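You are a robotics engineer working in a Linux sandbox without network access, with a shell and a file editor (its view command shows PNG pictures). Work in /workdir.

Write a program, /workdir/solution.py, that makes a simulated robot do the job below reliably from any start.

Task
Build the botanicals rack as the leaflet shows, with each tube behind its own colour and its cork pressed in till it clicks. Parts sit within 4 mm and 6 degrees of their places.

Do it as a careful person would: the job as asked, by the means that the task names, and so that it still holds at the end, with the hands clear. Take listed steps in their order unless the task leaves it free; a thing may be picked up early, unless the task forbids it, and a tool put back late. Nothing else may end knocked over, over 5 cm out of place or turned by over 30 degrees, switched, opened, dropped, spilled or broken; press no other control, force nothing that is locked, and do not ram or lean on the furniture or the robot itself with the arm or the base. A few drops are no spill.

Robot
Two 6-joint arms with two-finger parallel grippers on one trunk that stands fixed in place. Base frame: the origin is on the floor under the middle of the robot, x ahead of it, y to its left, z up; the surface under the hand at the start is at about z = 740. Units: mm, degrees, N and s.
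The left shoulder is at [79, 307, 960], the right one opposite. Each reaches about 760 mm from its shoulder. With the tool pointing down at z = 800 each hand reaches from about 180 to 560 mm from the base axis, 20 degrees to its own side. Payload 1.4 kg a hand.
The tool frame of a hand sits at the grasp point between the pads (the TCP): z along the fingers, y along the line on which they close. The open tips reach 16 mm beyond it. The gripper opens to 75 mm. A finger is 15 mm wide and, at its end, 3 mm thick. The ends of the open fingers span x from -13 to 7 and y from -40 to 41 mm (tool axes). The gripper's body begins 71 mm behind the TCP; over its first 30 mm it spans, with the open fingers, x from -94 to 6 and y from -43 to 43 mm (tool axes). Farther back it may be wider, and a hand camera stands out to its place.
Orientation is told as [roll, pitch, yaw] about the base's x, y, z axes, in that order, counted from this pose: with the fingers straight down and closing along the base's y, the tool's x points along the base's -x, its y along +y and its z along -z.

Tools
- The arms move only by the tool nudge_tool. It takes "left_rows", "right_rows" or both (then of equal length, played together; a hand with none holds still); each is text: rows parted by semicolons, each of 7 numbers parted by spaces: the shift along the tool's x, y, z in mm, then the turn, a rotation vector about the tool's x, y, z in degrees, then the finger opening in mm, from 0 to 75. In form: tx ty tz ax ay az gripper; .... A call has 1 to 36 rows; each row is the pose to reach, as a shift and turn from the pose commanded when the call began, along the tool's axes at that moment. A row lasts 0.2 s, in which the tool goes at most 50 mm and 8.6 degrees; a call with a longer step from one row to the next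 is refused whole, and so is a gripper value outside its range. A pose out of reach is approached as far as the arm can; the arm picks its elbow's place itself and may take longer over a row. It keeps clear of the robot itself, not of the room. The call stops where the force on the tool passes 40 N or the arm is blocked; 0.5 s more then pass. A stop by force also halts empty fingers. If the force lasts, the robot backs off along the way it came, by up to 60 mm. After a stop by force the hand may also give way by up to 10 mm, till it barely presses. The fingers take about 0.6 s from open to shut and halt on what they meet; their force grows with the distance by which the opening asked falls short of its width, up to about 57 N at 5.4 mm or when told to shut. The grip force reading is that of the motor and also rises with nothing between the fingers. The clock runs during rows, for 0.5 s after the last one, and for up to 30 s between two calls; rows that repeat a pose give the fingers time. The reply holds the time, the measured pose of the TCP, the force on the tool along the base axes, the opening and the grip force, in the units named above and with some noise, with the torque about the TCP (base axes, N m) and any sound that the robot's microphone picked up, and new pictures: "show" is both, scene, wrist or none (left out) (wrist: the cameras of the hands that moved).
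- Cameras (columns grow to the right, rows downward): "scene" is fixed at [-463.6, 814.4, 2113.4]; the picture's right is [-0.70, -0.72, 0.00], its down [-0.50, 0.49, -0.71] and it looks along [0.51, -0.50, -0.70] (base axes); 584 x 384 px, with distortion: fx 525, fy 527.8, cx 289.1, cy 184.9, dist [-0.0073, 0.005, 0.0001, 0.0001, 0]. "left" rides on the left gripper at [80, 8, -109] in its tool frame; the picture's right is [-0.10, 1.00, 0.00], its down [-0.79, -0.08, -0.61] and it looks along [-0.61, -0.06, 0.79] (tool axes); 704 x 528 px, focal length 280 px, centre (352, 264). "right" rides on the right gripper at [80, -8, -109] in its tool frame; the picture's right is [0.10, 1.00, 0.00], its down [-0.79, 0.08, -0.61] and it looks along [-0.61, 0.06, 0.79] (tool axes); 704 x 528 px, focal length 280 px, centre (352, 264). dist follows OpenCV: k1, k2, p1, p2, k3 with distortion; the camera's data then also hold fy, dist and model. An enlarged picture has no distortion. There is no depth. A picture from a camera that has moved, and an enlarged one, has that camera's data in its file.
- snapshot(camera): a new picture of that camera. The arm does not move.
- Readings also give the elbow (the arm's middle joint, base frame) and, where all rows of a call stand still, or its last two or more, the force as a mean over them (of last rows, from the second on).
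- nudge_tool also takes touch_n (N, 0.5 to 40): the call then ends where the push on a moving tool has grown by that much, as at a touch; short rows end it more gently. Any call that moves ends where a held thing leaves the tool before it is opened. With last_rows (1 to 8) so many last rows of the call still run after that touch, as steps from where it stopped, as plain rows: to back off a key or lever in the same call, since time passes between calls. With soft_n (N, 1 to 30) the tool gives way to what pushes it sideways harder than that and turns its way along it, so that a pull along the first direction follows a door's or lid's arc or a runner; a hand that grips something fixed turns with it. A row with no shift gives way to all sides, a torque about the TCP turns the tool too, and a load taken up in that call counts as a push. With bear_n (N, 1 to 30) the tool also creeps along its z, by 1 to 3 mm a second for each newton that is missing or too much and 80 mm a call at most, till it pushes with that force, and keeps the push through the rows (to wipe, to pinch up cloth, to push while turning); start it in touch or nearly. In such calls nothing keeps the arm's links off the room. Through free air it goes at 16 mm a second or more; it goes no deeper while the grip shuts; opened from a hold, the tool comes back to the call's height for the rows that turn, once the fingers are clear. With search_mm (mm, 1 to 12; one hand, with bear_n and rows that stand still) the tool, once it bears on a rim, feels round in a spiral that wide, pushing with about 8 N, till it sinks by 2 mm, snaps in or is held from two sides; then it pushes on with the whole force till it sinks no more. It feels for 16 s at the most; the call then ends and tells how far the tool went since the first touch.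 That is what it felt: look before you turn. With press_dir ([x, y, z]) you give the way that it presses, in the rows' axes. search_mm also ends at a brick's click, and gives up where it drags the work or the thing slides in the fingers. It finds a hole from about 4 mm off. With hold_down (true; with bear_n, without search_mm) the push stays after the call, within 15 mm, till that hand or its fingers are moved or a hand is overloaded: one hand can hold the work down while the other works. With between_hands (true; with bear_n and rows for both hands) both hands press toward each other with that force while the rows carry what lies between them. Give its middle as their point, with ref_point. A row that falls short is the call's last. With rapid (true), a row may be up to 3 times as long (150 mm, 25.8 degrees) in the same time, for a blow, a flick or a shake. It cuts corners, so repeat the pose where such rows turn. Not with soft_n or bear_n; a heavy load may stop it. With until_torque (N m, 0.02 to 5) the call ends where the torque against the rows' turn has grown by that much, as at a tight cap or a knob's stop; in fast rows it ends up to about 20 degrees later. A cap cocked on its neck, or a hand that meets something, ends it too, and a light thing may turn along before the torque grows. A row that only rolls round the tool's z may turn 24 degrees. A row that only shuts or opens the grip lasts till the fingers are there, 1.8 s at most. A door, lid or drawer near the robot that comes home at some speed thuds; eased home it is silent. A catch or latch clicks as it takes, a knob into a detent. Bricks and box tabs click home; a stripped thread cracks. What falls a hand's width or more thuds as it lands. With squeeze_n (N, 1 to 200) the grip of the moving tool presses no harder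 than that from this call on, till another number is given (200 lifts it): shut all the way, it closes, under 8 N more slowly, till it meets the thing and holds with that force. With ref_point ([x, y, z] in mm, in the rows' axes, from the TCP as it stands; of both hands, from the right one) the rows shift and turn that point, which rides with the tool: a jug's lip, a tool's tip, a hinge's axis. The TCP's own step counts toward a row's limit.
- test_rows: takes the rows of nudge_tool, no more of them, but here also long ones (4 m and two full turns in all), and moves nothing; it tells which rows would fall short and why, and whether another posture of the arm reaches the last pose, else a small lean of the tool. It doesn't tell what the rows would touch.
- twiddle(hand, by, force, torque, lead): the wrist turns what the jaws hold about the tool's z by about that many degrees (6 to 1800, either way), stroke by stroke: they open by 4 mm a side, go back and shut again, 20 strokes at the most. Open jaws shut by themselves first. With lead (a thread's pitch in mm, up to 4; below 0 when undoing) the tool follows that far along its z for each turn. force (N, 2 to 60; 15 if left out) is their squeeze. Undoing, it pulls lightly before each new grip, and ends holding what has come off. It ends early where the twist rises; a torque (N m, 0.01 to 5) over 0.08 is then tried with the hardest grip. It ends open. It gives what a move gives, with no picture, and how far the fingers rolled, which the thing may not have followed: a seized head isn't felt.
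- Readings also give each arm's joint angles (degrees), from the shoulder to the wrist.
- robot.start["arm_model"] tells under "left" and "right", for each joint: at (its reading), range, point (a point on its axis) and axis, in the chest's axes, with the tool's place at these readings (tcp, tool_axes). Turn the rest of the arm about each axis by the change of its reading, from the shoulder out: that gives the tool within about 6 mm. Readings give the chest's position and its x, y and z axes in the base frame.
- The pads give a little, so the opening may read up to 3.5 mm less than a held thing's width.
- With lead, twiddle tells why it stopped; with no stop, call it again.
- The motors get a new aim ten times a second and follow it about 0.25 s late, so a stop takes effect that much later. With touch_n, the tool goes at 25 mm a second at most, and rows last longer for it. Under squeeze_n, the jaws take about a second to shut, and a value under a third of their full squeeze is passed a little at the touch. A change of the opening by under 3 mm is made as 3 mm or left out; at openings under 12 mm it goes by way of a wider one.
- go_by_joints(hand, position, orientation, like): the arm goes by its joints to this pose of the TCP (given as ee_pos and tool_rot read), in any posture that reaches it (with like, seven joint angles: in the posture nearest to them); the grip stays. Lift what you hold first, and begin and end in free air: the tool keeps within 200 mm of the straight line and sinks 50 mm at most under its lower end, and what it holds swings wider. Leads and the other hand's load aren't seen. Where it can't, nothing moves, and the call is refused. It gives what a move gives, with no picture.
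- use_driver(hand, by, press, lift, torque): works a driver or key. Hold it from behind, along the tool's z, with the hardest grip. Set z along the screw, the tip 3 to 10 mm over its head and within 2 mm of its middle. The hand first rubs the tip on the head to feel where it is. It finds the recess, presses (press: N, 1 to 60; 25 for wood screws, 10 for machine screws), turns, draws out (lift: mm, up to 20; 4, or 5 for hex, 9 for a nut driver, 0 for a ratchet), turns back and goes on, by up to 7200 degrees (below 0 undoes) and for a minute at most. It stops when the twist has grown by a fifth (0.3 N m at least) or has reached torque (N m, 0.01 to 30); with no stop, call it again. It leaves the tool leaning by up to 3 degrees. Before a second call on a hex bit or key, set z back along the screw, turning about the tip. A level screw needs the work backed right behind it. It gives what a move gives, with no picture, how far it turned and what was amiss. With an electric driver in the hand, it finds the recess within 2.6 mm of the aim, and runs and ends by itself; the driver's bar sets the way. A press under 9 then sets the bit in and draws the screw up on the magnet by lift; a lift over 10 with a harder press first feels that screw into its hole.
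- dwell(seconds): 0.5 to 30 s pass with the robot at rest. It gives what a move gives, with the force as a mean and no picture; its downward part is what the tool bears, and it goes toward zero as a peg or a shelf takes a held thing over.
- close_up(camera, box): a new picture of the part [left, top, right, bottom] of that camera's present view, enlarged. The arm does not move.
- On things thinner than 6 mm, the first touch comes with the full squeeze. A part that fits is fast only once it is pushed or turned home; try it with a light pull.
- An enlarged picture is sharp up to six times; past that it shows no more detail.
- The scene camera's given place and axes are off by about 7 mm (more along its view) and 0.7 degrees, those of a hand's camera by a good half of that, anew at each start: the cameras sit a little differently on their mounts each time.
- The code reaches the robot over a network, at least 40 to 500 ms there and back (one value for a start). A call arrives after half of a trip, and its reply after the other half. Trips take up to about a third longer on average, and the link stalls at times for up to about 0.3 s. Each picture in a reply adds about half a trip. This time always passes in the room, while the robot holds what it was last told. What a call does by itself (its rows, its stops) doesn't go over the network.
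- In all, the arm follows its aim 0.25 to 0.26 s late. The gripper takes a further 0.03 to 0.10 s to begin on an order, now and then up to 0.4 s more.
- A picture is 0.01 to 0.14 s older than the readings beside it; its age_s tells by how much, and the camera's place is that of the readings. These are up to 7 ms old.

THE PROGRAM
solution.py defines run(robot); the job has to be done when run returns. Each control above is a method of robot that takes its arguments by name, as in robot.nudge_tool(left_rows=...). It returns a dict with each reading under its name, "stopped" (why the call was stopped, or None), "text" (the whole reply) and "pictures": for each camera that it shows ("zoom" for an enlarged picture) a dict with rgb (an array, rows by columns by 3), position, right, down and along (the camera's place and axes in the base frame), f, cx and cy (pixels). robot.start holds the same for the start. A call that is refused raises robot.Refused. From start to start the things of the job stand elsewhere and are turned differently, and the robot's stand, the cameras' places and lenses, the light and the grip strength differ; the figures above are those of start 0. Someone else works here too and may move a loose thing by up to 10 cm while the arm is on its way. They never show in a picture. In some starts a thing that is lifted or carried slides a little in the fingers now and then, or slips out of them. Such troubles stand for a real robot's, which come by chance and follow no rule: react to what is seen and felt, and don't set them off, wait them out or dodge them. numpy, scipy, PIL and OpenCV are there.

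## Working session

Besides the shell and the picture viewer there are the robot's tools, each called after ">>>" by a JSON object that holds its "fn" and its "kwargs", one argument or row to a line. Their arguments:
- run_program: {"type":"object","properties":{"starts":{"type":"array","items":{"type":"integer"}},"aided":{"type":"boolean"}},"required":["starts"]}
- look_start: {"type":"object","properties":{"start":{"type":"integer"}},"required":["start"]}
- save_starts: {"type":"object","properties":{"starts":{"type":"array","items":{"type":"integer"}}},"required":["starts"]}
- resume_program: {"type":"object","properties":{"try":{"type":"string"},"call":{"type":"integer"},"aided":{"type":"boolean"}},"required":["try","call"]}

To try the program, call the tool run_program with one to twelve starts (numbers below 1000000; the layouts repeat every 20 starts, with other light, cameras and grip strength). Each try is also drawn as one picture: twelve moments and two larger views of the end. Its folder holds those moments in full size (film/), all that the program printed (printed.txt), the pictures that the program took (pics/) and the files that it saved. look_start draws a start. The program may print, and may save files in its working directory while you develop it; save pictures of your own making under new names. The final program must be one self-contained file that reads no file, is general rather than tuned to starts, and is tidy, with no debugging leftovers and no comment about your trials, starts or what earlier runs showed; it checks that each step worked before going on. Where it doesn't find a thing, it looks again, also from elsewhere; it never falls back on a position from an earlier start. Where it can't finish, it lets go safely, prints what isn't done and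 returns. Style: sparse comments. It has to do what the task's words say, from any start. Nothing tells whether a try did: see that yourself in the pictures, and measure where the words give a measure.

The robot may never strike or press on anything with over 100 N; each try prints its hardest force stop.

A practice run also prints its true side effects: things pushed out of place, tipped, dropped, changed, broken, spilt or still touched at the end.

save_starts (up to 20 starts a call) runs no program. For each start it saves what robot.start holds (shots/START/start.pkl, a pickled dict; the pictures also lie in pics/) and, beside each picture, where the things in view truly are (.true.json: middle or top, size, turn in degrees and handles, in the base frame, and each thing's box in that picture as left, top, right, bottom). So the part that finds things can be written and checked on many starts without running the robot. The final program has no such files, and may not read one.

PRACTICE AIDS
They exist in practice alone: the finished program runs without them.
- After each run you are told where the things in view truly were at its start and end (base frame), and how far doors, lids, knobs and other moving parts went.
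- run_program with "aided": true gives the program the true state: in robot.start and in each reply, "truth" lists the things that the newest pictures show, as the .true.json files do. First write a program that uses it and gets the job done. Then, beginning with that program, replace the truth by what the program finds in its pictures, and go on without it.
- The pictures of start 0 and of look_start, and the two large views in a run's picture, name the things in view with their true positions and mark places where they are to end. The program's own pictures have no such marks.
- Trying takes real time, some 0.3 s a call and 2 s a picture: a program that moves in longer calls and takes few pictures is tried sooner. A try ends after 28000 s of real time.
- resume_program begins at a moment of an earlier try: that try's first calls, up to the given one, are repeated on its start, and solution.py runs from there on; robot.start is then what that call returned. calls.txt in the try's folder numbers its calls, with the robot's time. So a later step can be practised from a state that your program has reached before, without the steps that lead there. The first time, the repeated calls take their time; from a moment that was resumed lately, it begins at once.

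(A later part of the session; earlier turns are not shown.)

```bash
cd /workdir && cat dev/p7_job.py
```

```text
# ------------------------------------------------------------- the job

SURVEYS = (((265, 330, 1000, 0, 4), (410, 330, 1000, 5, 8), (420, 170, 985, -25, 12),
            (400, -10, 960, -15, 25), (350, 60, 975, -55, 5), (270, 90, 990, 0, 3)),
           ((325, 480, 985, 25, 5), (440, 400, 980, -30, 12), (450, 260, 975, 30, 15),
            (380, 90, 965, 20, 15), (330, 0, 965, -40, 10), (265, 220, 975, -30, 0)))
STOCK = ((LEAFLET, 1), (RAIL, 1), (BLOCK, 1), (SIDE, 2), (CORK, 5))
IN_HAND = spread([0.6, 1.2, 0.6], [1.5, 0.7, 3])
NEARLY = spread([0.5, 0.5, 2], [2.5, 2.5, 2])
ON_SIDES = spread([0.3, 0.3, 0.3], [0.8, 0.8, 0.5])
IN_HOLE = spread([1, 1, 1], [1, 1, 0.7])
ON_RIM = spread([2.5, 2.5, 2], [1.5, 1.5, 1])
CORNER_FIRST = shift(y=3) @ frame(exp_rot([6 * DEG, 0, 0]))
ALONG_SLOT = [(0, -10), (0, 4), (1.5, 2), (-1.5, 2), (3, 2), (-3, 2)]
ZIGZAG = np.array([(0, 0), (0, -7), (0, 6), (1.5, 5), (1.5, -7), (-1.5, -7), (-1.5, 5), (-3, 4), (-3, -5), (3, -5), (3, 4)])
BESIDE = step_grid([0], [0], [0], np.arange(-4.5, 5, 1.5), np.arange(-4.5, 5, 1.5), [0])


def slips(roll, pitch, across, down):
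    """Ways in which a part may have moved between the pads, and how unlikely each is."""
    ranges = roll, pitch, [0], across, [0], down
    sizes = np.array(list(itertools.product(*ranges))) / [1, 1.5, 1, 1.5, 1, 4]
    return step_grid(*ranges), np.log1p(sizes ** 2) @ [1, 2.5, 0, 2.5, 0, 1]


DEPTHS = (-5, 4, 11, 19, 28, 37)
SLIDES = [slips([0], [0], np.arange(-6, 6.1, 1), np.arange(*span)) for span in zip(DEPTHS, DEPTHS[1:])]
SWINGS = slips(np.arange(-1.2, 1.3, 0.3), np.arange(-12, 12.1, 0.3), [0], [0])
TIPPINGS = [slips([0], np.arange(-12, 12.1, 1.5), np.arange(-6, 6.1, 1.5), np.arange(*span, 1.5))
            for span in ((-4.5, 19), (19, 37))]


def fit_held(views, kind, grip):
    """The pose in the tool's axes of a part that was taken with this grip."""
    views = [copy.copy(view) for view in views]
    for view in views:
        view.cam = view.mount
    pinch = tool_pose(grip.tips + 4 * UP, grip.heading)
    prior = adjoint(inv(pinch)).T @ IN_HAND @ adjoint(inv(pinch))
    room = kind.height - grip.tips[2]
    ways = [[(kind.edges, tippings, 1.5)] for tippings in TIPPINGS[:1 + (room > 22)]]
    if kind in (TUBE, RAIL):
        ways = [[(band_edges if kind is TUBE else rail_edges, slides, 1), (kind.edges, SWINGS, 0.7)]
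                for slides, depth in zip(SLIDES, DEPTHS) if depth < room]
    fits = []
    for stages in ways:
        T = inv(grip.tool)
        for edges, (steps, doubt), grain in stages:
            T = snap(views, T, edges, pinch @ steps @ inv(pinch), (), grain, doubt * len(views))
        fits.append(fit_pose(views, T, kind.edges, prior, (3, 2, 2, 2)))
    return max(fits, key=lambda fit: fit.good - 0.04 * fits.index(fit))


class Job:
    def __init__(self, robot):
        self.link = Link(robot)
        self.calibration = Calibration(robot.start)
        self.arms = [Arm(self.link, self.calibration, hand) for hand in HANDS]
        self.things = [Thing(PLATFORM, frame(None, robot.start["chest position"]))]
        self.base = self.ground = None
        self.surveys = self.tries_left = 0
        self.failed, self.unpressed, self.silent = [], [], []

    def all(self, kind):
        return [thing for thing in self.things if thing.kind.name == kind.name]

    def named(self, name):
        return next(thing for thing in self.things if thing.name == name)

    def held(self, arm):
        return next((thing for thing in self.things if thing.holder is arm), None)

    def forget(self, thing):
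        self.things.remove(thing)
        for other in [other for other in self.things if other.holder is thing]:
            self.forget(other)

    def open_places(self):
        return [place for place in PLACES if all(thing.place is not place for thing in self.things)]

    def next_places(self):
        """The open places of the leaflet's first unfinished step."""
        places = self.open_places()
        return [place for place in places if place.stage == places[0].stage]

    def goal_of(self, place):
        return self.named(place.holder).pose() @ place.seat

    # ---- getting about

    def check_grip(self, arm):
        thing = self.held(arm)
        if thing and not arm.hold.holds(arm.width()):
            raise Trouble(f"the {thing.name} has slipped")

    def travel(self, arm, goal):
        held = self.held(arm)
        cloud = hand_cloud(round(max(arm.width(), arm.opening)), SIGN[arm.hand])
        if held:
            cloud = np.vstack([cloud, apply(held.local, cloud_of(held.kind))])
        way = route(arm, goal, cloud, solids_of(self.things, held))
        if way is None:
            raise Trouble("no clear way for the hand")
        say('travel', arm.hand, *[T[:3, 3].round() for T in way])  #D
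        for corner in way:
            for _ in range(3):
                stopped = arm.move(corner, pace=35)["stopped"]
                if stopped:
                    raise Trouble(f"the {arm.hand} arm was stopped on its way: {stopped}")
                self.check_grip(arm)
                if norm(arm.pose()[:3, 3] - corner[:3, 3]) < 6:
                    break
            if norm(arm.pose()[:3, 3] - corner[:3, 3]) > 14:
                raise Trouble(f"the {arm.hand} arm falls short")

    def park(self, arm):
        T = tool_pose((280, SIGN[arm.hand] * 430, 1010), SIGN[arm.hand] * 25, 12)
        if self.held(arm):
            T = tool_pose((340, SIGN[arm.hand] * 430, 1000), SIGN[arm.hand] * 25, max(arm.hold.tilt, 5))
        if norm(arm.pose()[:3, 3] - T[:3, 3]) > 40:
            self.travel(arm, T)

    def use(self, arm):
        for other in self.arms:
            if other is not arm:
                self.park(other)

    # ---- looking

    def sweep(self, arm):
        self.use(arm)
        self.park(arm)
        sign, views = SIGN[arm.hand], []
        arm.opening = 75.0
        for x, y, z, yaw, tilt in SURVEYS[self.surveys % 2]:
            arm.move(tool_pose((x, sign * y, z), sign * yaw, tilt), pace=45)
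            views.append(arm.look())
        return views

    def calibrate(self):
        """Learns the cameras' mounts and the arms' errors from the base; gives the views, or none if it fails."""
        self.calibration.reset()
        views, first = [], True
        for arm in self.arms:
            taken, agreed = self.sweep(arm), []
            arm.mount = fit_mount(taken, arm.nominal)
            for view in taken[::-1]:
                fit = search_base(arm.place_view(view))
                if fit.good > 0.6 and fit.count > 100:
                    if first:
                        self.calibration.set_base(fit.T)
                    first = False
                    agreed.append(self.calibration.learn(view, fit, True))
                    say('  learn', arm.hand, agreed[-1], fit.good, fit.count)  #D
            if sum(agreed) < 2 or not all(agreed[:2]):
                return []
            views += [(arm, view) for view in taken]
        self.base = Thing(BASE, standing(*self.calibration.x[42:]))
        self.things.append(self.base)
        return [arm.place_view(view) for arm, view in views]

    def survey(self):
        """Looks over the table with the free hands and brings the picture of it up to date."""
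        if self.base is None:
            views = self.calibrate()
        else:
            views = [view for arm in self.arms if not self.held(arm) for view in self.sweep(arm)]
        self.surveys += 1
        [keep('survey', view) for view in views]  #D
        if not views:
            raise Trouble("the base was not seen well enough")
        self.locate_base(views)
        self.locate(views)
        feet = np.vstack([apply(thing.pose(), thing.kind.corners)[:, :2] for thing in self.things[1:]
                          if thing.holder is None]).astype(np.float32)
        self.ground = cv2.convexHull(feet if self.ground is None else np.vstack([feet, self.ground[:, 0]]))

    def locate_base(self, views):
        fit, worth = refind(views, self.things, self.base)
        if worth < 0.45:
            fit = max((search_base(view) for view in views), key=lambda fit: (fit.good > 0.45) * fit.good * fit.count)
            if fit.good < 0.45:
                raise Trouble("the base was not found")
        T, solids = upright(fit.T, TABLE), solids_of(self.things, self.base)
        fit = fit_pose(best_views(views, BASE, T, solids, 4), T, base_edges, spread(0.5, 6), (7, 5, 3, 3), solids)
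        say('  base', fit.good, fit.count, dstep(inv(self.base.pose()) @ fit.T))  #D
        self.base.put(upright(fit.T, TABLE))

    def locate(self, views):
        """Checks the loose parts against the views and searches for those that are missing."""
        for thing in [thing for thing in self.things if thing.holder is None]:
            if thing.kind not in (PLATFORM, BASE, LEAFLET):
                fit, worth = refind(views, self.things, thing)
                if worth > thing.kind.least + 0.1 and not thing.kind.righted:
                    thing.put(at_rest(fit.T))
                else:
                    self.forget(thing)
        for kind, count in STOCK:
            self.find_missing(views, kind, kind.name, count)
        for block in self.all(BLOCK):
            self.things += find_tubes(views, block, self.things)
        for place in self.next_places():
            count = sum(other.name == place.name for other in PLACES)
            if sum(thing.name == place.name for thing in self.things) < count:
                self.find_seated(views, place)
            if place.name in LABELS:
                self.find_missing(views, place.kind, place.name, count)

    def find_missing(self, views, kind, name, count):
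        missing = count - sum(thing.name == name for thing in self.things)
        if missing > 0:
            self.things += find(views, kind, name, missing, self.things, self.surveys > 1 and kind in GRIPS)

    def find_seated(self, views, place):
        """A part that is missing may have dropped into its place."""
        seat = self.goal_of(place)
        fit, worth = rate(views, place.kind, seat, solids_of(self.things))
        say('  there?', place.name, place.holder, worth, dstep(inv(seat) @ fit.T))  #D
        if worth > 0.6 and norm((fit.T - seat)[:3, 3]) < 6:
            self.things.append(Thing(place.kind, seat, place.name, self.named(place.holder)))
            self.things[-1].place = place
            if place.kind is CORK:
                self.unpressed.append(self.things[-1])

    def see_rack(self, views, prior=spread(0.7, 5)):
        """Fits the base, with the rail once that is on it."""
        parts = [self.base] + [rail for rail in self.all(RAIL) if rail.place]
        edges, solids, T = joined(parts).edges, solids_of(self.things, *parts), self.base.pose()
        fit = fit_pose(views, T, edges, prior, (8, 5, 3, 2, 2), solids)
        if fit.good < 0.72 and fit.count > 100:
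            again = fit_pose(views, refind(views[:1], self.things, self.base)[0].T, edges, prior, (5, 3, 2, 2), solids)
            if again.good > fit.good + 0.1 and again.count > 100:
                fit = again
        say('  rack', fit.good, fit.count, dstep(inv(T) @ fit.T))  #D
        if fit.count > 100 and (fit.good < 0.35 or norm((fit.T - T)[:3, 3]) > 20):
            keep('rack', views[0], 'base', fit.T)  #D
            raise Trouble("the rack is not where it was")
        if fit.good > 0.5 and fit.count > 40:
            self.base.put(fit.T)

    def see_mounted(self, views, thing, prior):
        fit = fit_pose(views, thing.pose(), thing.kind.edges, prior, (6, 4, 3, 2, 2),
                       solids_of(self.things, thing), self.goal_of(thing.place))
        say('  mounted', thing.name, fit.good, fit.count, dstep(inv(self.goal_of(thing.place)) @ fit.T))  #D
        thing.put(fit.T, thing.holder)

    def check_seated(self, views, thing):
        """Raises Trouble if a part that was let go is gone, leans or rests on a rim."""
        seat, solids, edges = self.goal_of(thing.place), solids_of(self.things, thing), thing.kind.edges
        starts = [seat] + [snap(views, seat @ shift(z=z), edges, BESIDE, solids, 1.5) for z in [0] + thing.place.entries]
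        fits = [fit_pose(views, T, edges, ON_RIM, (4, 3, 2, 2), solids) for T in starts]
        fit = max(fits, key=lambda fit: fit.good + 0.2 * (fit in fits[:2]))
        say('SEATED', thing.name, *[f.good for f in fits], fit.count, dstep(inv(seat) @ fit.T))  #D
        keep('seated', views[-1], kname(thing.kind), fit.T, self.base.pose())  #D
        if fit.good < 0.33 and fit.count > 30:
            self.forget(thing)
            raise Trouble(f"the {thing.name} is not in its place")
        if fit not in fits[:2] or lean_of(inv(seat) @ fit.T) > 5:
            thing.place = None
            thing.put(fit.T, thing.holder)
            raise Trouble(f"the {thing.name} is not down in its place")

    def see_standing(self, arm, thing):
        """Finds a part again from above; a tube also has to show its own colour."""
        view = arm.look()
        part = thing.holder if thing.holder in self.all(BLOCK) else thing
        fit, worth = refind([view], self.things, part)
        keep('stand', view, kname(part.kind), fit.T)  #D
        say('  stand', part.name, fit.good, fit.count, dstep(inv(part.pose()) @ fit.T))  #D
        if worth < part.kind.least or norm((fit.T - part.pose())[:3, 3]) > 20:
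            if thing.holder and part is thing:
                self.forget(thing)
            raise Trouble(f"the {part.name} is not where it was")
        part.put(fit.T, part.holder)
        if thing.kind in (TUBE, PESTLE):
            scores = colour_scores([view], thing.pose(), solids_of(self.things, thing))
            say('  colour', scores)  #D
            if scores[LABELS.index(thing.name)] < scores.max() - 0.3:
                self.forget(part)
                raise Trouble(f"that is not the {thing.name} one")

    def see_closely(self, arm, thing):
        """Refines a standing part's pose from between the fingers, if it shows well enough."""
        views = [arm.look(), arm.look_closely(apply(thing.pose(), thing.kind.corners))]
        T = thing.pose()
        fit = fit_pose(views, T, thing.kind.edges, NEARLY, (4, 3, 2, 2), solids_of(self.things, thing),
                       T if lean_of(T) > 3 else upright(T))
        keep('close', views[1], kname(thing.kind), fit.T)  #D
        say('  close', thing.name, fit.good, fit.count, dstep(inv(thing.pose()) @ fit.T))  #D
        if fit.good > 0.45:
            thing.put(fit.T, thing.holder)

    def see_held(self, arm, thing, view):
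        """Finds a part in the hand; earlier views count as long as it has not slid since."""
        fit = fit_held([view], thing.kind, arm.hold)
        if norm((inv(fit.T) - inv(thing.local))[:3, 3]) > 3:
            arm.views = []
        arm.views = arm.views[-2:] + [view]
        if len(arm.views) > 1:
            fit = fit_held(arm.views, thing.kind, arm.hold)
< truncated lines 303-457 >
...os(3))
                force = capped(force + 0.3 * (to - at())[:2], 5 if thing.kind is SIDE else 3)
        return False

    def lower(self, arm, thing, goal, entries, aims):
        """Lets a held part down till it bears in its seat; entries are the heights of the rims on its way."""
        feet = np.array([[-SLOT_X, 0, 0], [SLOT_X, 0, 0]] if thing.kind is RAIL else [[0, 0, 0]])
        aim, at = np.zeros(2), apply(inv(goal), thing.pose()[:3, 3])
        for _ in range(60):
            off, lead = inv(goal) @ thing.pose(), goal[:3, :3].T @ arm.lead()
            say('   creep', at, lead, dstep(off)[:3])  #D
            most = 3.5 if at[2] < entries[0] - 2 else 6
            sideways = np.clip(0.7 * (aim - at[:2]), np.minimum(-most - lead[:2], 0), np.maximum(most - lead[:2], 0))
            stride = 3.0 if any(-7 < at[2] - level < 11 for level in entries + [0]) else 8.0
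            turn = exp_rot(-0.4 * log_rot(off[:3, :3]) * (entries[-1] + 12 < at[2] < entries[0] - 3))
            step = goal @ frame(turn, at + np.r_[sideways, -stride]) @ shift(*-at) @ inv(goal)
            free = arm.descend(step, thing.pose()[:3, 3])
            at, heights = apply(inv(goal), thing.pose()[:3, 3]), apply(inv(goal) @ thing.pose(), feet)[:, 2]
            if at[2] < -12:
                break
            if free:
                continue
            if heights.max() < entries[-1] / 2:
                return
            keep('blocked', arm.look_closely(apply(thing.pose(), thing.kind.corners)), kname(thing.kind), thing.pose(), self.base.pose(), arm.hold.tool)  #D
            depth = entries[0] - heights.max()
            if depth < -8 or not self.feel(arm, thing, goal, feet[heights.argmax()], aims,
                                           depth - 6 if depth > 40 else np.inf):
                break
            at = apply(inv(goal), thing.pose()[:3, 3])
            aim = at[:2]
            say('CAUGHT', thing.name, at)  #D
        arm.push(np.zeros(3), thing.pose()[:3, 3])
        arm.nudge((entries[0] - at[2] + 15) * UP)
        raise Trouble(f"the {thing.name} does not go in")

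    def press(self, arm, T, point):
        """Pushes down on the point, harder and harder, till a click is heard; the hand keeps over its pose T."""
        height, force = arm.pose()[2, 3], np.zeros(2)
        for down in range(6, 35, 2):
            drift = (arm.pose() - T)[:3, 3]
            if self.link.clicked or height - arm.pose()[2, 3] > 9 or norm(drift[:2]) > 8:
                break
            force = capped(force - 0.15 * drift[:2], 2.5)
            if arm.push(np.r_[force, -down], point, shift(z=drift[2]) @ T)["stopped"]:
                break
            say('   press', down, force, (arm.pose() - T)[:2, 3], height - arm.pose()[2, 3], self.link.clicked)  #D

    def press_home(self, cork):
        """Presses a cork that has not clicked with the shut fingertips."""
        solids = solids_of(self.things, cork)
        _, arm, grip = best_carry(self.arms, CORK, cork.pose(), placing(CORK, [cork.pose()], 60, solids), solids)
        if arm is None:
            raise Trouble("the cork is out of reach")
        stance = best_stance(arm, CORK, cork.pose(), grip, RELEASE, solids, 60)[1]
        tool = inv(cork.pose()) @ stance @ shift(z=CORK.height - grip.tips[2]) @ grip.tool
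        self.use(arm)
        arm.opening = grip.width + RELEASE
        self.travel(arm, shift(z=35) @ cork.pose() @ tool)
        views = [arm.look(), arm.look_closely(apply(cork.holder.pose(), TUBE.corners))]
        self.see_rack(views)
        self.see_mounted(views, cork.holder, IN_HOLE)
        top = apply(cork.pose(), [0, 0, CORK.height])
        arm.grip(0)
        arm.settle(shift(z=10) @ cork.pose() @ tool)
        self.link.clicked = False
        if not self.touch_down(arm, top, 18):
            arm.nudge(45 * UP)
            self.forget(cork)
            raise Trouble("the cork is not on its tube")
        self.press(arm, cork.pose() @ tool, top)
        for _ in range(2):
            arm.push(np.zeros(3), top)
        arm.nudge(30 * UP)
        self.unpressed.remove(cork)
        if not self.link.clicked:
            self.silent.append(cork.holder.name)

    def insert(self, arm, thing, place):
        holder = self.named(place.holder)
        stance = self.stance_for(arm, thing, self.goal_of(place), place.entries[0] + 40)[1]
        if stance is None or not self.tries_left:
            return self.set_aside(arm, thing)
        self.tries_left -= 1
        self.use(arm)
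        seat, entries = inv(holder.pose()) @ stance, place.entries
        if thing.kind is SIDE:
            goal = self.line_up(arm, thing, holder, seat @ shift(z=3) @ CORNER_FIRST, entries[0])
            self.lower(arm, thing, goal, [entries[0], entries[0] - 4], ALONG_SLOT)
            goal = holder.pose() @ seat
            arm.push(-UP, thing.pose()[:3, 3], frame(goal[:3, :3], thing.pose()[:3, 3]) @ inv(thing.local))
        else:
            goal = self.line_up(arm, thing, holder, seat, entries[0])
        self.link.clicked = False
        if thing.kind is CORK:
            self.lower(arm, thing, goal @ shift(z=2), [entries[0] - 2], -ZIGZAG)
            self.press(arm, goal @ inv(thing.local), thing.pose()[:3, 3])
        else:
            self.lower(arm, thing, goal, entries, ZIGZAG)
            arm.push(-4 * UP, goal[:3, 3], shift(z=(thing.pose() - goal)[2, 3]) @ goal @ inv(thing.local))
        self.let_go(arm, thing, holder, self.goal_of(place), RELEASE)
        thing.place = place
        if thing.kind is CORK and self.link.clicked:
            return
        if thing.kind is CORK:
            self.unpressed.append(thing)
        views = [arm.look(), arm.look_closely(apply(thing.pose(), thing.kind.corners))]
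        self.see_rack(views)
        self.check_seated(views, thing)

    # ---- the order of work

    def relay(self, options, least):
        """Moves one of the (part, placing) options to a spot where it is worth more than least, if there is one."""
        best = None
        for thing, put in options:
            kind, solids = thing.kind, solids_of(self.things, thing)
            spots = sorted(free_spots(kind, self.ground, solids),
                           key=lambda T: max(norm(T[:3, 3] - arm.chain.points[0]) for arm in self.arms))
            for spot in spots[::len(spots) // 300 + 1] if kind in FALLEN else spots[:150 if kind.period else 8]:
                onward = best_carry(self.arms, kind, spot, put, solids)[0]
                if onward > least:
                    worth, arm, grip = best_carry(self.arms, kind, thing.pose(), placing(kind, [spot], 60, solids), solids)
                    if worth > least:
                        least, best = min(worth, onward), (thing, arm, grip, spot)
        if best:
            thing, arm, grip, spot = best
            say('RELAY', thing.name, arm.hand, grip.heading, grip.tilt, least, spot[:2, 3], yaw_of(spot))  #D
            self.pick(arm, thing, grip)
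            self.set_aside(arm, thing, spot)
        return bool(best)

    def draw_out(self, thing):
        """Lays a part that leans on something on the bare table; False if it is out of reach."""
        T, solids = upright(thing.pose() @ shift(z=thing.kind.height / 2), TABLE), solids_of(self.things, thing)
        kind = posed(thing.kind, inv(T) @ thing.pose())
        worth, arm, grip = best_carry(self.arms, kind, T, lambda arm, grip: 18, solids, grips=loose_grips(kind))
        if arm is None:
            return False
        say('DRAW', thing.name, kname(thing.kind), arm.hand, grip.tips, grip.heading, grip.tilt, grip.width, worth)  #D
        thing.kind, thing.local = kind, T
        self.pick(arm, thing, grip)
        self.set_aside(arm, thing)
        return True

    def drag(self, thing):
        """Draws a part that the fingers cannot get round into the open, with the shut fingertips on top of it."""
        kind, solids = thing.kind, solids_of(self.things, thing)
        T = upright(thing.pose() @ shift(z=kind.height / 2), TABLE)
        cloud, top = apply(T, cloud_of(kind)), apply(thing.pose(), kind.height * UP)

        def gain(way):
            gaps = [gap(solids, cloud + t * way, 20) for t in np.linspace(0, 1, 7)]
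            inside = cv2.pointPolygonTest(self.ground, tuple((top + way)[:2]), False) > 0
            return gaps[-1] - gaps[0] - norm(way) / 20 if inside and min(gaps) > min(gaps[0], 1) - 1 else 0

        way = max((rot_z(turn)[:, 0] * length for turn in range(0, 360, 15) for length in range(20, 141, 15)), key=gain)
        grips = [Grip(tool_pose(apply(inv(T), top), heading, tilt) @ shift(z=-16), 0, 0, 0, tilt / 10)
                 for heading in range(0, 360, 45) for tilt in (0, 15, 30)]
        _, arm, grip = best_carry(self.arms, kind, T, placing(kind, [shift(*way) @ T], 40, solids), solids, grips=grips)
        if arm is None or gain(way) < 3:
            return False
        tool = best_stance(arm, kind, T, grip, 0, solids, 60)[1] @ grip.tool
        say('DRAG', thing.name, kname(kind), arm.hand, way, gain(way))  #D
        self.use(arm)
        arm.opening = 0.0
        self.travel(arm, shift(z=35) @ tool)
        arm.settle(shift(z=10) @ tool)
        if self.touch_down(arm, top, 15):
            arm.push(-4 * UP, top)
            arm.nudge(way + 4 * unit(way) + (TABLE + kind.height - top[2]) * UP, 4)
            arm.push(np.zeros(3), top + way)
        arm.nudge(50 * UP)
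        self.forget(thing)
        self.survey()
        return True

    def stand_up(self, thing):
        """Turns a fallen part back by a quarter turn, or lays it where that can be done; False if out of reach."""
        kind, solids = thing.kind, solids_of(self.things, thing)
        spots = free_spots(kind.righted, self.ground, solids)
        put = placing(kind.righted, spots[::len(spots) // 200 + 1], 60, solids, kind.rest)
        failed = [way for was, *way in self.failed if was is kind]
        worth, arm, grip = best_carry(self.arms, kind, thing.pose(), put, solids, failed)
        if worth < 8 and self.relay([(thing, put)], worth + 4):
            return True
        if arm is None:
            return False
        say('RIGHT', thing.name, FALLEN.index(kind), arm.hand, grip.heading, grip.tilt, worth)  #D
        self.failed.append((kind, arm, grip))
        self.pick(arm, thing, grip)
        thing.kind, thing.local = kind.righted, thing.local @ kind.rest
        arm.hold = arm.hold.at(inv(kind.rest) @ arm.hold.tool)
        self.set_aside(arm, thing)
        return True

    def advance(self):
        """Takes one step toward filling one of the next places."""
        places = self.next_places()
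        for arm in self.arms:
            thing = self.held(arm)
            if thing:
                fitting = [place for place in places if place.name == thing.name]
                if not fitting:
                    return self.set_aside(arm, thing)
                return self.insert(arm, thing, max(fitting, key=lambda place: self.stance_for(
                    arm, thing, self.goal_of(place), place.entries[0] + 40)[0]))
        if self.unpressed:
            return self.press_home(self.unpressed[0])
        loose = [thing for thing in self.things if not thing.place and any(thing.name == p.name for p in places)]
        leaning = [thing for thing in loose if not thing.holder and lean_of(thing.pose()) > 8]
        lying = [thing for thing in loose if thing.kind.righted and thing not in leaning]
        if any(map(self.draw_out, leaning)) or any(map(self.stand_up, lying)):
            return
        loose = [thing for thing in loose if thing not in leaning + lying]
        if not loose:
            if any(map(self.drag, leaning + lying)):
                return
            raise Trouble(f"no {places[0].name} was found within reach")
        source, fallback = np.mean([thing.pose() for thing in loose], 0), None
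        for place in sorted(places, key=lambda place: -norm((self.goal_of(place) - source)[:3, 3])):
            failed = [way for was, *way in self.failed if was is place]
            options, ways = [], []
            for thing in [thing for thing in loose if thing.name == place.name]:
                solids = solids_of(self.things, thing)
                put = placing(place.kind, [self.goal_of(place)], place.entries[0] + 40, solids)
                options.append((thing, put))
                ways.append((*best_carry(self.arms, thing.kind, thing.pose(), put, solids, failed), thing))
            if not ways:
                continue
            worth, arm, grip, thing = max(ways, key=lambda way: way[0])
            fallback = fallback or (place, options, worth, arm, grip, thing)
            if worth > 12:
                break
        else:
            place, options, worth, arm, grip, thing = fallback
            if self.relay(options, worth + 4):
                return
            if arm is None:
                raise Trouble(f"the {place.name} is out of reach")
        say('PLAN', thing.name, arm.hand, grip.tilt, worth)  #D
        self.failed.append((place, arm, grip))
        self.pick(arm, thing, grip)
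        self.insert(arm, thing, place)

    def recover(self):
        for arm in self.arms:
            thing = self.held(arm)
            if thing and not arm.hold.holds(min(arm.width(), arm.hold.width)):
                self.forget(thing)
        self.survey()

    def build(self):
        """Works through the leaflet; after a trouble it looks over the table again."""
        idle, unsure, fewest = 0, True, len(PLACES)
        while (self.open_places() or self.unpressed) and idle < 22:
            ck(self, unsure)  #D
            try:
                if unsure:
                    self.recover()
                    unsure = False
                else:
                    self.advance()
            except Trouble as trouble:
                print("Trouble:", trouble)
                say('TROUBLE', trouble)  #D
                unsure = True
            self.unpressed = [cork for cork in self.unpressed if cork.place and cork in self.things]
            idle = 0 if len(self.open_places()) < fewest else idle + 1
            fewest = min(fewest, len(self.open_places()))

    def finish(self):
        """Puts down what the hands hold, takes them clear and tells what is left undone."""
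        for arm, attempt in itertools.product(self.arms, range(3)):
            try:
                if self.held(arm):
                    self.set_aside(arm, self.held(arm))
                self.park(arm)
            except Trouble as trouble:
                print("Trouble:", trouble)
                arm.nudge(25 * UP)
        if self.open_places():
            print("Not in place:", ", ".join(place.name for place in self.open_places()))
        for name in self.silent + [cork.holder.name for cork in self.unpressed]:
            print(f"The cork of the {name} tube did not click.")


def run(robot):
    job = Job(robot)
    job.build()
    job.finish()
```

```bash
cd /workdir && sed -n 300,460p dev/p7_job.py
```

```text
        arm.views = arm.views[-2:] + [view]
        if len(arm.views) > 1:
            fit = fit_held(arm.views, thing.kind, arm.hold)
        say('  held', fit.good, fit.count, len(arm.views), dstep(arm.hold.tool @ fit.T))  #D
        keep('held', view, kname(thing.kind), arm.pose() @ fit.T, self.base.pose(), arm.hold.tool)  #D
        thing.local = fit.T

    # ---- handling

    def pick(self, arm, thing, grip):
        kind, opening, top = thing.kind, grip.width + grip.slack, thing.kind.height - grip.tips[2]
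        stance = best_stance(arm, kind, thing.pose(), grip, grip.slack, solids_of(self.things, thing), 60)[1]

        def grasp(lift=0.0):
            T = min(turned(kind, thing.pose()), key=lambda T: abs(wrap(yaw_of(T) - yaw_of(stance))))
            x, y, z = apply(T, grip.tips)
            return standing(x, y, yaw_of(T if kind.period else stance), z + lift) @ shift(*-grip.tips) @ grip.tool

        self.use(arm)
        arm.opening = opening
        if kind is RAIL and arm.room(grasp(100)) > 2:
            self.travel(arm, grasp(100))
            self.see_standing(arm, thing)
        self.travel(arm, grasp(top + 30))
        self.see_standing(arm, thing)
        arm.settle(grasp(top + 12), 2, 1, 3)
        if arm.move(grasp(6), pace=15, touch_n=15)["stopped"]:
            raise Trouble(f"the hand met something over the {thing.name}")
        self.see_closely(arm, thing)
        if arm.settle(grasp()) > 3.5:
            raise Trouble(f"the hand does not get to the {thing.name}")
        arm.grip(0)
        miss = apply(inv(grasp()), arm.pose()[:3, 3])
        say('grasp miss', miss, arm.width())  #D
        if not grip.holds(arm.width()):
            arm.grip(opening)
            arm.nudge((top + 30) * UP)
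            self.forget(thing)
            raise Trouble(f"the fingers missed the {thing.name}")
        holder, source = thing.holder, thing.pose()
        arm.hold, arm.views = grip.at(grip.tool @ shift(miss[0], 0, miss[2])), []
        thing.put(arm.pose() @ inv(arm.hold.tool), arm)
        self.tries_left = 0 if kind.righted else 2
        arm.shoulder(grip.weight, thing.pose()[:3, 3])
        arm.nudge(40 * UP)
        if grip.holds(arm.width()) and not kind.righted:
            self.see_held(arm, thing, arm.look())
        if not grip.holds(arm.width()) or inv(thing.local)[2, 3] - arm.hold.tool[2, 3] > min(11, top / 2):
            if arm.width() > 3:
                self.touch_down(arm, thing.pose()[:3, 3], 40)
            self.let_go(arm, thing, holder, source, grip.slack)
            self.forget(thing)
            raise Trouble(f"the {thing.name} has slipped")
        arm.views = []

    def let_go(self, arm, thing, holder, T, slack):
        """Relaxes the arm, opens the hand and lifts it clear of the part, which stays at T."""
        arm.push(-0.5 * UP, thing.pose()[:3, 3])
        arm.shoulder(-arm.hold.weight, thing.pose()[:3, 3])
        arm.grip(arm.hold.width + slack)
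        say('OPEN', thing.name, dstep(inv(upright(thing.pose())) @ thing.pose())[:2], thing.pose()[:3, 3] - T[:3, 3])  #D
        thing.put(T, holder)
        arm.nudge((thing.kind.height - arm.hold.tips[2] + 35) * UP, 10)

    def touch_down(self, arm, point, most):
        """Lowers the hand till it bears on something under the point; False if nothing is there."""
        return not all(arm.descend(shift(z=-2.5), point) for _ in range(int(most / 2.5) + 3))

    def put_down(self, arm, thing, stance):
        self.use(arm)
        self.travel(arm, shift(z=35) @ stance @ inv(thing.local))
        self.see_held(arm, thing, arm.look_closely(apply(thing.pose(), thing.kind.corners)))
        arm.settle(shift(z=10) @ stance @ inv(thing.local), 2, 0.6)
        if not self.touch_down(arm, stance[:3, 3], 25):
            raise Trouble(f"nothing is under the {thing.name}")
        self.let_go(arm, thing, None, upright(thing.pose(), TABLE), arm.hold.slack)
        if thing.kind in GRIPS:
            self.see_standing(arm, thing)
        else:
            self.survey()

    def stance_for(self, arm, thing, T, rise, slack=RELEASE):
        return best_stance(arm, thing.kind, T, arm.hold.at(inv(thing.local)), slack, solids_of(self.things, thing), rise)

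    def set_aside(self, arm, thing, *wished):
        """Stands a held part on the spot wished for, else on the nearest good spot of the table."""
        spots = sorted(free_spots(thing.kind, self.ground, solids_of(self.things, thing)),
                       key=lambda T: norm(T[:2, 3] - thing.pose()[:2, 3]))
        for least, spot in [*itertools.product([0], wished), *itertools.product((15, 10, 3), spots)]:
            worth, stance = self.stance_for(arm, thing, spot, 55, arm.hold.slack)
            if worth > least:
                return self.put_down(arm, thing, stance)
        raise Trouble(f"no room to put the {thing.name} down")

    def line_up(self, arm, thing, holder, seat, depth):
        """Brings a held part to just over its opening; gives the pose that it is to reach."""
        rails = [rail for rail in self.all(RAIL) if rail.place and holder is self.base]

        def goal():
            T = holder.pose() @ seat
            for rail in rails:
                x, y, z = apply(inv(T) @ rail.pose(), [seat[0, 3], 0, 12])
                T = T @ frame(exp_rot([-y / z, x / z, 0]))
            return T

        def over(height):
            return goal() @ shift(z=depth + height) @ inv(thing.local)

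        if thing.kind is RAIL:
            across = goal()[:3, 1] * np.sign(goal()[0, 1])
            self.travel(arm, shift(*(-60 * across)) @ over(25))
            self.see_rack([arm.look()])
        self.travel(arm, over(36))
        for height, then in ((36, 20), (20, 9), (9, None)):
            views = [arm.look()]
            if thing.kind is RAIL:
                self.see_rack(views, spread(0.2, 1))
            else:
                self.see_rack(views)
                mouth = apply(goal(), box_corners((-20, 20), (-25, 25), [depth]))
                views.append(arm.look_closely(np.vstack([mouth, apply(thing.pose(), thing.kind.corners)])))
                self.see_rack(views)
            for rail in rails:
                self.see_mounted(views, rail, ON_SIDES)
            if holder is not self.base:
                self.see_mounted(views, holder, IN_HOLE)
            self.see_held(arm, thing, views[-1])
            say('  at', height, dstep(inv(goal()) @ thing.pose()))  #D
            if then:
                arm.settle(over(then), 2, 0.6, 2)
                self.check_grip(arm)
        return goal()

    def feel(self, arm, thing, goal, foot, aims, pivot):
        """Slides the foot of a part that rests on a rim to each aim in turn; True once it sinks.

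        The part swings about a point that lies by pivot above the foot."""
        def at():
            return apply(inv(goal) @ thing.pose(), foot) - foot

        def slide(to, force):
            R = exp_rot(cross(to - start, UP) / pivot) @ turn
            T = goal @ frame(R, to + foot - R @ foot) @ inv(thing.local)
            return not arm.push(goal[:3, :3] @ force, apply(thing.pose(), foot), T)["stopped"]

        start, turn = at(), (inv(goal) @ thing.pose())[:3, :3]
        down = np.clip(210 / norm(arm.levers(apply(thing.pose(), foot))[3:, 2]), 1.3, 2.7)
        for aim in aims:
            force = np.zeros(2)
            for attempt in range(int(norm(aim - at()[:2]) / 1.5) + 4):
                if attempt and norm(aim - at()[:2]) < 0.6:
                    break
                to = at() + np.r_[capped(aim - at()[:2], 1.5), 0]
                if not slide(to, np.r_[force, -down]):
                    return False
                say('   feel', np.array(aim, float), np.r_[force, down], at())  #D
                if at()[2] < start[2] - 1.9:
                    return slide(np.r_[to[:2] + capped((at() - to)[:2], 1.5), at()[2] - 1], np.zeros(3))
                force = capped(force + 0.3 * (to - at())[:2], 5 if thing.kind is SIDE else 3)
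        return False
```

>>> {"fn": "resume_program", "kwargs": {
  "try": "036_start140",
  "call": 661,
  "aided": true
}}

```text
start 140: the program ran to its end; ended at 1795 s after 150 calls; force stops 0; side effects: none; picture: runs/037_start140/film.png
truly, at the start (base frame, mm): slate rack base middle [469.0, -28.0, 752.0], turned -102.0 degrees; rack side middle [399.0, 212.0, 786.0], turned -101.0 degrees; rack side middle [338.0, 322.0, 786.0], turned -100.0 degrees; holed rail middle [324.0, -119.0, 746.0], turned 94.0 degrees; juniper tube middle [536.0, -380.0, 807.0], turned -111.0 degrees; coriander tube middle [499.0, -307.0, 807.0], turned -111.0 degrees; pink pepper tube middle [516.0, -431.0, 807.0], turned -111.0 degrees; lemon peel tube middle [460.0, -410.0, 807.0], turned -111.0 degrees; cardamom tube middle [479.0, -359.0, 807.0], turned -111.0 degrees; pestle middle [555.0, -328.0, 813.0], turned -111.0 degrees; cork middle [337.0, 188.0, 753.0], turned -62.0 degrees; cork middle [569.0, 173.0, 753.0], turned 175.0 degrees; cork middle [431.0, 274.0, 753.0], turned -100.0 degrees; cork middle [485.0, 176.0, 753.0], turned -85.0 degrees; cork middle [508.0, 226.0, 753.0], turned -76.0 degrees; curing dish middle [372.0, -785.0, 758.0], turned -90.0 degrees
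truly, at the end (base frame, mm): slate rack base middle [469.0, -28.0, 752.0], turned -102.0 degrees; rack side middle [439.0, -164.0, 796.0], turned 78.0 degrees; rack side middle [362.0, 11.0, 753.0], turned 4.0 degrees; holed rail middle [324.0, -119.0, 746.0], turned 95.0 degrees; juniper tube middle [535.0, -380.0, 807.0], turned -111.0 degrees; coriander tube middle [499.0, -307.0, 807.0], turned -111.0 degrees; pink pepper tube middle [516.0, -431.0, 807.0], turned -111.0 degrees; lemon peel tube middle [460.0, -410.0, 807.0], turned -111.0 degrees; cardamom tube middle [492.0, 274.0, 802.0], turned 53.0 degrees; pestle middle [391.0, -320.0, 808.0], turned -178.0 degrees; cork middle [337.0, 188.0, 753.0], turned -62.0 degrees; cork middle [569.0, 173.0, 753.0], turned 175.0 degrees; cork middle [428.0, 274.0, 753.0], turned -100.0 degrees; cork middle [483.0, 176.0, 753.0], turned -85.0 degrees; cork middle [508.0, 226.0, 753.0], turned -76.0 degrees; filling block middle [507.0, -369.0, 758.0], turned -111.0 degrees
```

>>> {"fn": "resume_program", "kwargs": {
  "try": "036_start143",
  "call": 729,
  "aided": true
}}

```text
start 143: the program ran to its end; ended at 1794 s after 86 calls; force stops 1, the hardest at 40 N; side effects: none; picture: runs/038_start143/film.png
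truly, at the start (base frame, mm): slate rack base middle [424.0, -121.0, 752.0], turned 89.0 degrees; rack side middle [235.0, 138.0, 786.0], turned -94.0 degrees; rack side middle [248.0, 189.0, 786.0], turned -95.0 degrees; holed rail middle [273.0, -135.0, 746.0], turned 71.0 degrees; juniper tube middle [479.0, -459.0, 807.0], turned -84.0 degrees; coriander tube middle [413.0, -411.0, 807.0], turned -84.0 degrees; pink pepper tube middle [484.0, -514.0, 807.0], turned -84.0 degrees; lemon peel tube middle [424.0, -520.0, 807.0], turned -84.0 degrees; cardamom tube middle [419.0, -465.0, 807.0], turned -84.0 degrees; pestle middle [473.0, -405.0, 813.0], turned -84.0 degrees; cork middle [301.0, 73.0, 753.0], turned -150.0 degrees; cork middle [358.0, 104.0, 753.0], turned -114.0 degrees; cork middle [322.0, 236.0, 753.0], turned -92.0 degrees; cork middle [531.0, 114.0, 753.0], turned -105.0 degrees; cork middle [425.0, 181.0, 753.0], turned -89.0 degrees; filling block middle [449.0, -462.0, 758.0], turned -84.0 degrees
truly, at the end (base frame, mm): slate rack base middle [424.0, -121.0, 752.0], turned 89.0 degrees; rack side middle [420.0, -260.0, 796.0], turned -91.0 degrees; rack side middle [427.0, 19.0, 796.0], turned 89.0 degrees; holed rail middle [271.0, -135.0, 746.0], turned 70.0 degrees; juniper tube middle [563.0, -416.0, 802.0], turned -125.0 degrees; coriander tube middle [413.0, -411.0, 807.0], turned -84.0 degrees; pink pepper tube middle [484.0, -514.0, 807.0], turned -84.0 degrees; lemon peel tube middle [424.0, -520.0, 807.0], turned -84.0 degrees; cardamom tube middle [419.0, -465.0, 807.0], turned -84.0 degrees; pestle middle [445.0, 88.0, 808.0], turned 22.0 degrees; cork middle [301.0, 73.0, 753.0], turned -150.0 degrees; cork middle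 [353.0, 108.0, 753.0], turned -114.0 degrees; cork middle [321.0, 288.0, 753.0], turned -67.0 degrees; cork middle [531.0, 114.0, 753.0], turned -105.0 degrees; cork middle [451.0, 266.0, 753.0], turned -106.0 degrees; filling block middle [449.0, -462.0, 758.0], turned -84.0 degrees
```

```bash
cd /workdir && cat dev/g.sh; dev/g.sh 037 | cut -c1-200 | head -50
```

```text
#!/bin/bash
for d in /workdir/runs/$1*; do echo "== ${d##*/}"; grep "^SCENE\|^SETUP\|^DRA[WG]\|^RIGHT\|^RELAY\|^TROUBLE\|^RECOV\|^SKIP\|Error" $d/log.txt | awk '{ if ($1=="SCENE") printf "\n%s:", $2; else if ($1=="TROUBLE"||$1~/Error/) printf " <%s>", substr($0,9,45); else if ($1=="RIGHT"||$1=="DRAW") printf " %s(%s)", $1,$3; else printf " %s", $1 } END {print ""}' | grep -v '^$'; done
== 037_start140
side: DRAG DRAG DRAG
```

```bash
cd /workdir && dev/g.sh 038; grep -v "^   \|^travel\|^  learn" runs/037_start140/log.txt | cut -c1-180 | head -60; cat dev/v.py
```

```text
== 038_start143
blue: RIGHT(4) RECOVERED
PRINT /workdir/runs/036_start140/ck661.pkl
SCENE side
DROPPED
CK 661 True t 1437.80 cpu 1.62
 #662 r 19 [-23.4 -108.0 -136.2 26.0 -50.1 -74.9 40.4]  -> [275.7 -420.2 1006.5] F [0.5 -0.3 0.1] w 39.90  
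 #663 l 9 [62.5 -86.4 -1.7 4.5 8.7 25.4 75.0]  -> [269.7 324.5 1001.7] F [0.3 0.0 0.0] w 75.00  
 #664 snapshot 
 #665 l 8 [-145.3 0.6 11.9 -1.0 -4.1 -5.4 75.0]  -> [412.6 326.6 997.9] F [1.1 0.9 0.9] w 75.00  
 #666 snapshot 
 #667 l 9 [10.4 -162.2 14.3 6.1 -3.6 29.8 75.0]  -> [417.2 165.4 984.1] F [-3.4 0.5 -1.5] w 75.00  
 #668 snapshot 
 #669 l 9 [-49.9 -171.3 38.3 -3.2 -12.9 -9.8 75.0]  -> [396.8 -16.2 961.0] F [-0.1 -0.9 0.6] w 75.00  
 #670 snapshot 
 #671 l 11 [53.8 57.7 -45.3 10.5 19.4 38.6 75.0]  -> [345.4 55.1 976.8] F [0.2 0.1 -0.2] w 75.00  
 #672 snapshot 
 #673 l 13 [68.1 -45.4 -18.9 -4.3 1.5 -55.2 75.0]  -> [269.1 87.1 990.7] F [-0.3 0.1 -0.1] w 75.00  
 #674 snapshot 
 #675 l 14 [-18.6 339.1 -24.7 -3.7 -9.7 -24.2 75.0]  -> [282.0 426.9 1010.4] F [-0.9 -0.4 -0.7] w 75.00  
 #676 r 9 [53.1 79.9 0.7 -2.7 8.1 -24.7 75.0]  -> [258.9 -328.3 1000.8] F [0.5 -0.5 0.0] w 75.00  
 #677 snapshot 
 #678 r 8 [-145.8 -6.3 1.6 1.2 -3.8 5.3 75.0]  -> [403.5 -327.7 997.7] F [-1.3 0.4 -0.2] w 75.00  
 #679 snapshot 
 #680 r 9 [-1.6 153.8 16.7 -4.0 -4.2 -30.0 75.0]  -> [417.4 -178.5 982.1] F [0.1 -0.6 0.3] w 75.00  
 #681 snapshot 
 #682 r 8 [-58.0 161.7 39.3 5.3 -13.0 9.3 75.0]  -> [402.1 -5.2 956.3] F [-0.5 -1.4 -0.8] w 75.00  
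 #683 snapshot 
 #684 r 11 [56.9 -53.9 -44.6 -11.5 19.0 -38.3 75.0]  -> [351.0 -73.9 974.2] F [0.2 0.9 0.4] w 75.00  
 #685 snapshot 
 #686 r 13 [69.2 49.9 -14.4 4.2 1.8 55.1 75.0]  -> [271.4 -102.8 990.1] F [1.0 0.5 0.7] w 75.00  
 #687 snapshot 
  @0 survey
  @1 survey
  @2 survey
  @3 survey
  @4 survey
  @5 survey
  @6 survey
  @7 survey
  @8 survey
  @9 survey
  @10 survey
  @11 survey
  refind base 0.92 0.92 0.40 0.49 0.43 0.56 0.53 0.63 0.59 0.49 0.48 0.37
  base 0.85 1889 [0.2 -0.1 -0.1 -0.2 -0.4 1.1]
  refind rail 1.00 1.00 0.48 0.61 0.56 0.73 0.67 0.84 0.72 0.63 0.61 0.46
  refind block 0.86 0.86
  refind cork 0.91
  refind cork 0.95
  refind cork 0.92
  refind cork 0.95
  refind green 0.90
  refind cork 0.94
  refind side 0.86
  refind white 0.92
  find side side 0.39 0.40 [341.8 -37.2 740.2] -178.53 0.05
  find side side 0.36 0.38 [361.9 -60.0 739.8] 23.77 0.14
  find side side 0.34 0.38 [366.6 -80.9 740.5] 35.40 0.04
  find side f0 0.80 0.86 [363.2 -39.4 747.5] -86.93 16.46
  find side f0 0.56 0.66 [365.2 -22.6 741.2] 94.59 0.04
  find side f0 0.54 0.59 [366.3 -41.1 740.6] -84.72 0.04
import sys; sys.path.insert(0,'/workdir/dev')
from lib import *
# v.py run ncols scale idx... (idx with p suffix: plain)
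K=loadk(sys.argv[1]); ims=[]
for a in sys.argv[4:]:
    i=int(a.rstrip('p')); im=drawk(K[i],a.endswith('p')); cv2.putText(im,f'{i} {K[i][0]}',(4,20),0,.7,(255,255,0),2); ims.append(im)
show(ims,int(sys.argv[2]),s=float(sys.argv[3]))
```

```bash
cd /workdir && grep -n "^DRAG\|find side f0 0.[6-9]\|^TRUE" runs/037_start140/log.txt | cut -c1-200 | head -20; awk '/^DRAG/{n++} n==1' runs/037_start140/log.txt | head -24 | cut -c1-160; python3 dev/v.py 037_start140 3 0.6 5p 17p 29p 41p 4p 40p
```

```text
77:  find side f0 0.80 0.86 [363.2 -39.4 747.5] -86.93 16.46
84:DRAG side f0 left [20.7 77.3 0.0] 19.62
168:  find side f0 0.79 0.89 [367.0 -27.5 745.6] -85.19 14.45
175:DRAG side f0 left [0.0 140.0 0.0] 18.74
250:  find side f0 0.89 0.91 [364.9 3.8 743.9] -82.86 13.55
251:  find side f0 0.69 0.60 [366.7 5.7 739.6] -83.46 0.04
257:DRAG side f0 left [16.8 62.8 0.0] 19.90
332:  find side f0 0.85 0.91 [367.1 13.7 744.5] -85.64 12.44
333:  find side f0 0.60 0.52 [368.0 28.8 739.5] 93.90 0.04
DRAG side f0 left [20.7 77.3 0.0] 19.62
travel right [280.0 -430.0 1010.0]
 #688 r 14 [-1.1 -321.2 -8.7 -0.5 -8.0 24.5 75.0]  -> [272.5 -423.8 1010.4] F [-0.4 0.6 -0.1] w 75.00  
travel left [367.0 -39.0 812.0]
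 #689 l 19 [170.4 -460.8 167.5 8.3 11.6 66.5 0.0]  -> [361.5 -48.1 817.4] F [-1.1 1.0 0.6] w 0.00  
 #690 l 7 [3.6 2.2 27.3 -0.4 0.6 0.4 0.0]  -> [357.7 -43.6 790.2] F [-0.7 1.3 0.2] w 0.00  
   settle [1.4 -2.4 0.3] 0.29
 #691 l 6 [-1.8 -0.6 -0.2 0.0 0.0 0.0 0.0]  -> [357.8 -44.7 790.0] F [-0.7 0.8 0.1] w 0.00  
   settle [1.2 -1.2 0.5] 0.23
 #692 l 6 [-1.2 -0.1 -0.4 0.0 0.0 0.0 0.0]  -> [359.9 -47.9 790.1] F [-1.2 1.2 -0.2] w 0.00  
   settle [-0.9 2.0 0.5] 0.32
 #693 l 6 [0.9 0.4 -0.2 0.0 0.0 0.0 0.0]  -> [359.1 -46.4 788.7] F [-0.3 -0.9 0.1] w 0.00  
   settle [0.3 0.8 2.0] 0.47
 #694 l 6 [0.2 0.3 -0.9 0.0 0.0 0.0 0.0]  -> [357.4 -44.6 787.3] F [-3.6 4.2 0.8] w 0.00  
   settle [1.9 -1.3 3.5] 0.88
 #695 l 6 [-2.9 1.1 -3.1 -0.0 -1.0 -0.6 0.0]  -> [359.3 -46.6 789.7] F [-0.1 0.1 0.2] w 0.00  
   settle [0.2 0.7 1.1] 0.17
 #696 l 5 [0.0 0.1 2.5 0.0 0.0 0.0 0.0]  -> [360.2 -46.8 789.2] F [0.4 -0.8 1.1] w 0.00  
 #697 l 5 [0.0 0.1 2.5 0.0 0.0 0.0 0.0]  -> [359.6 -46.7 786.7] F [-0.8 0.1 0.6] w 0.00  
 #698 l 5 [0.0 0.1 2.5 0.0 0.0 0.0 0.0]  -> [360.0 -46.9 784.7] F [0.3 -0.4 0.4] w 0.00  
 #699 l 5 [0.0 0.1 2.5 0.0 0.0 0.0 0.0]  -> [360.7 -47.5 784.7] F [-0.7 0.2 0.1] w 0.00  
 #700 l 5 [0.0 0.1 2.5 0.0 0.0 0.0 0.0]  -> [360.5 -47.3 781.9] F [0.6 -1.4 0.9] w 0.00  
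 #701 l 5 [0.0 0.1 2.5 0.0 0.0 0.0 0.0]  -> [360.7 -47.1 781.7] F [0.2 0.6 1.2] w 0.00  
 #702 l 5 [0.6 0.1 2.5 -0.0 0.2 0.0 0.0]  -> [360.7 -47.3 781.6] F [-0.7 0.2 1.1] w 0.00  
```

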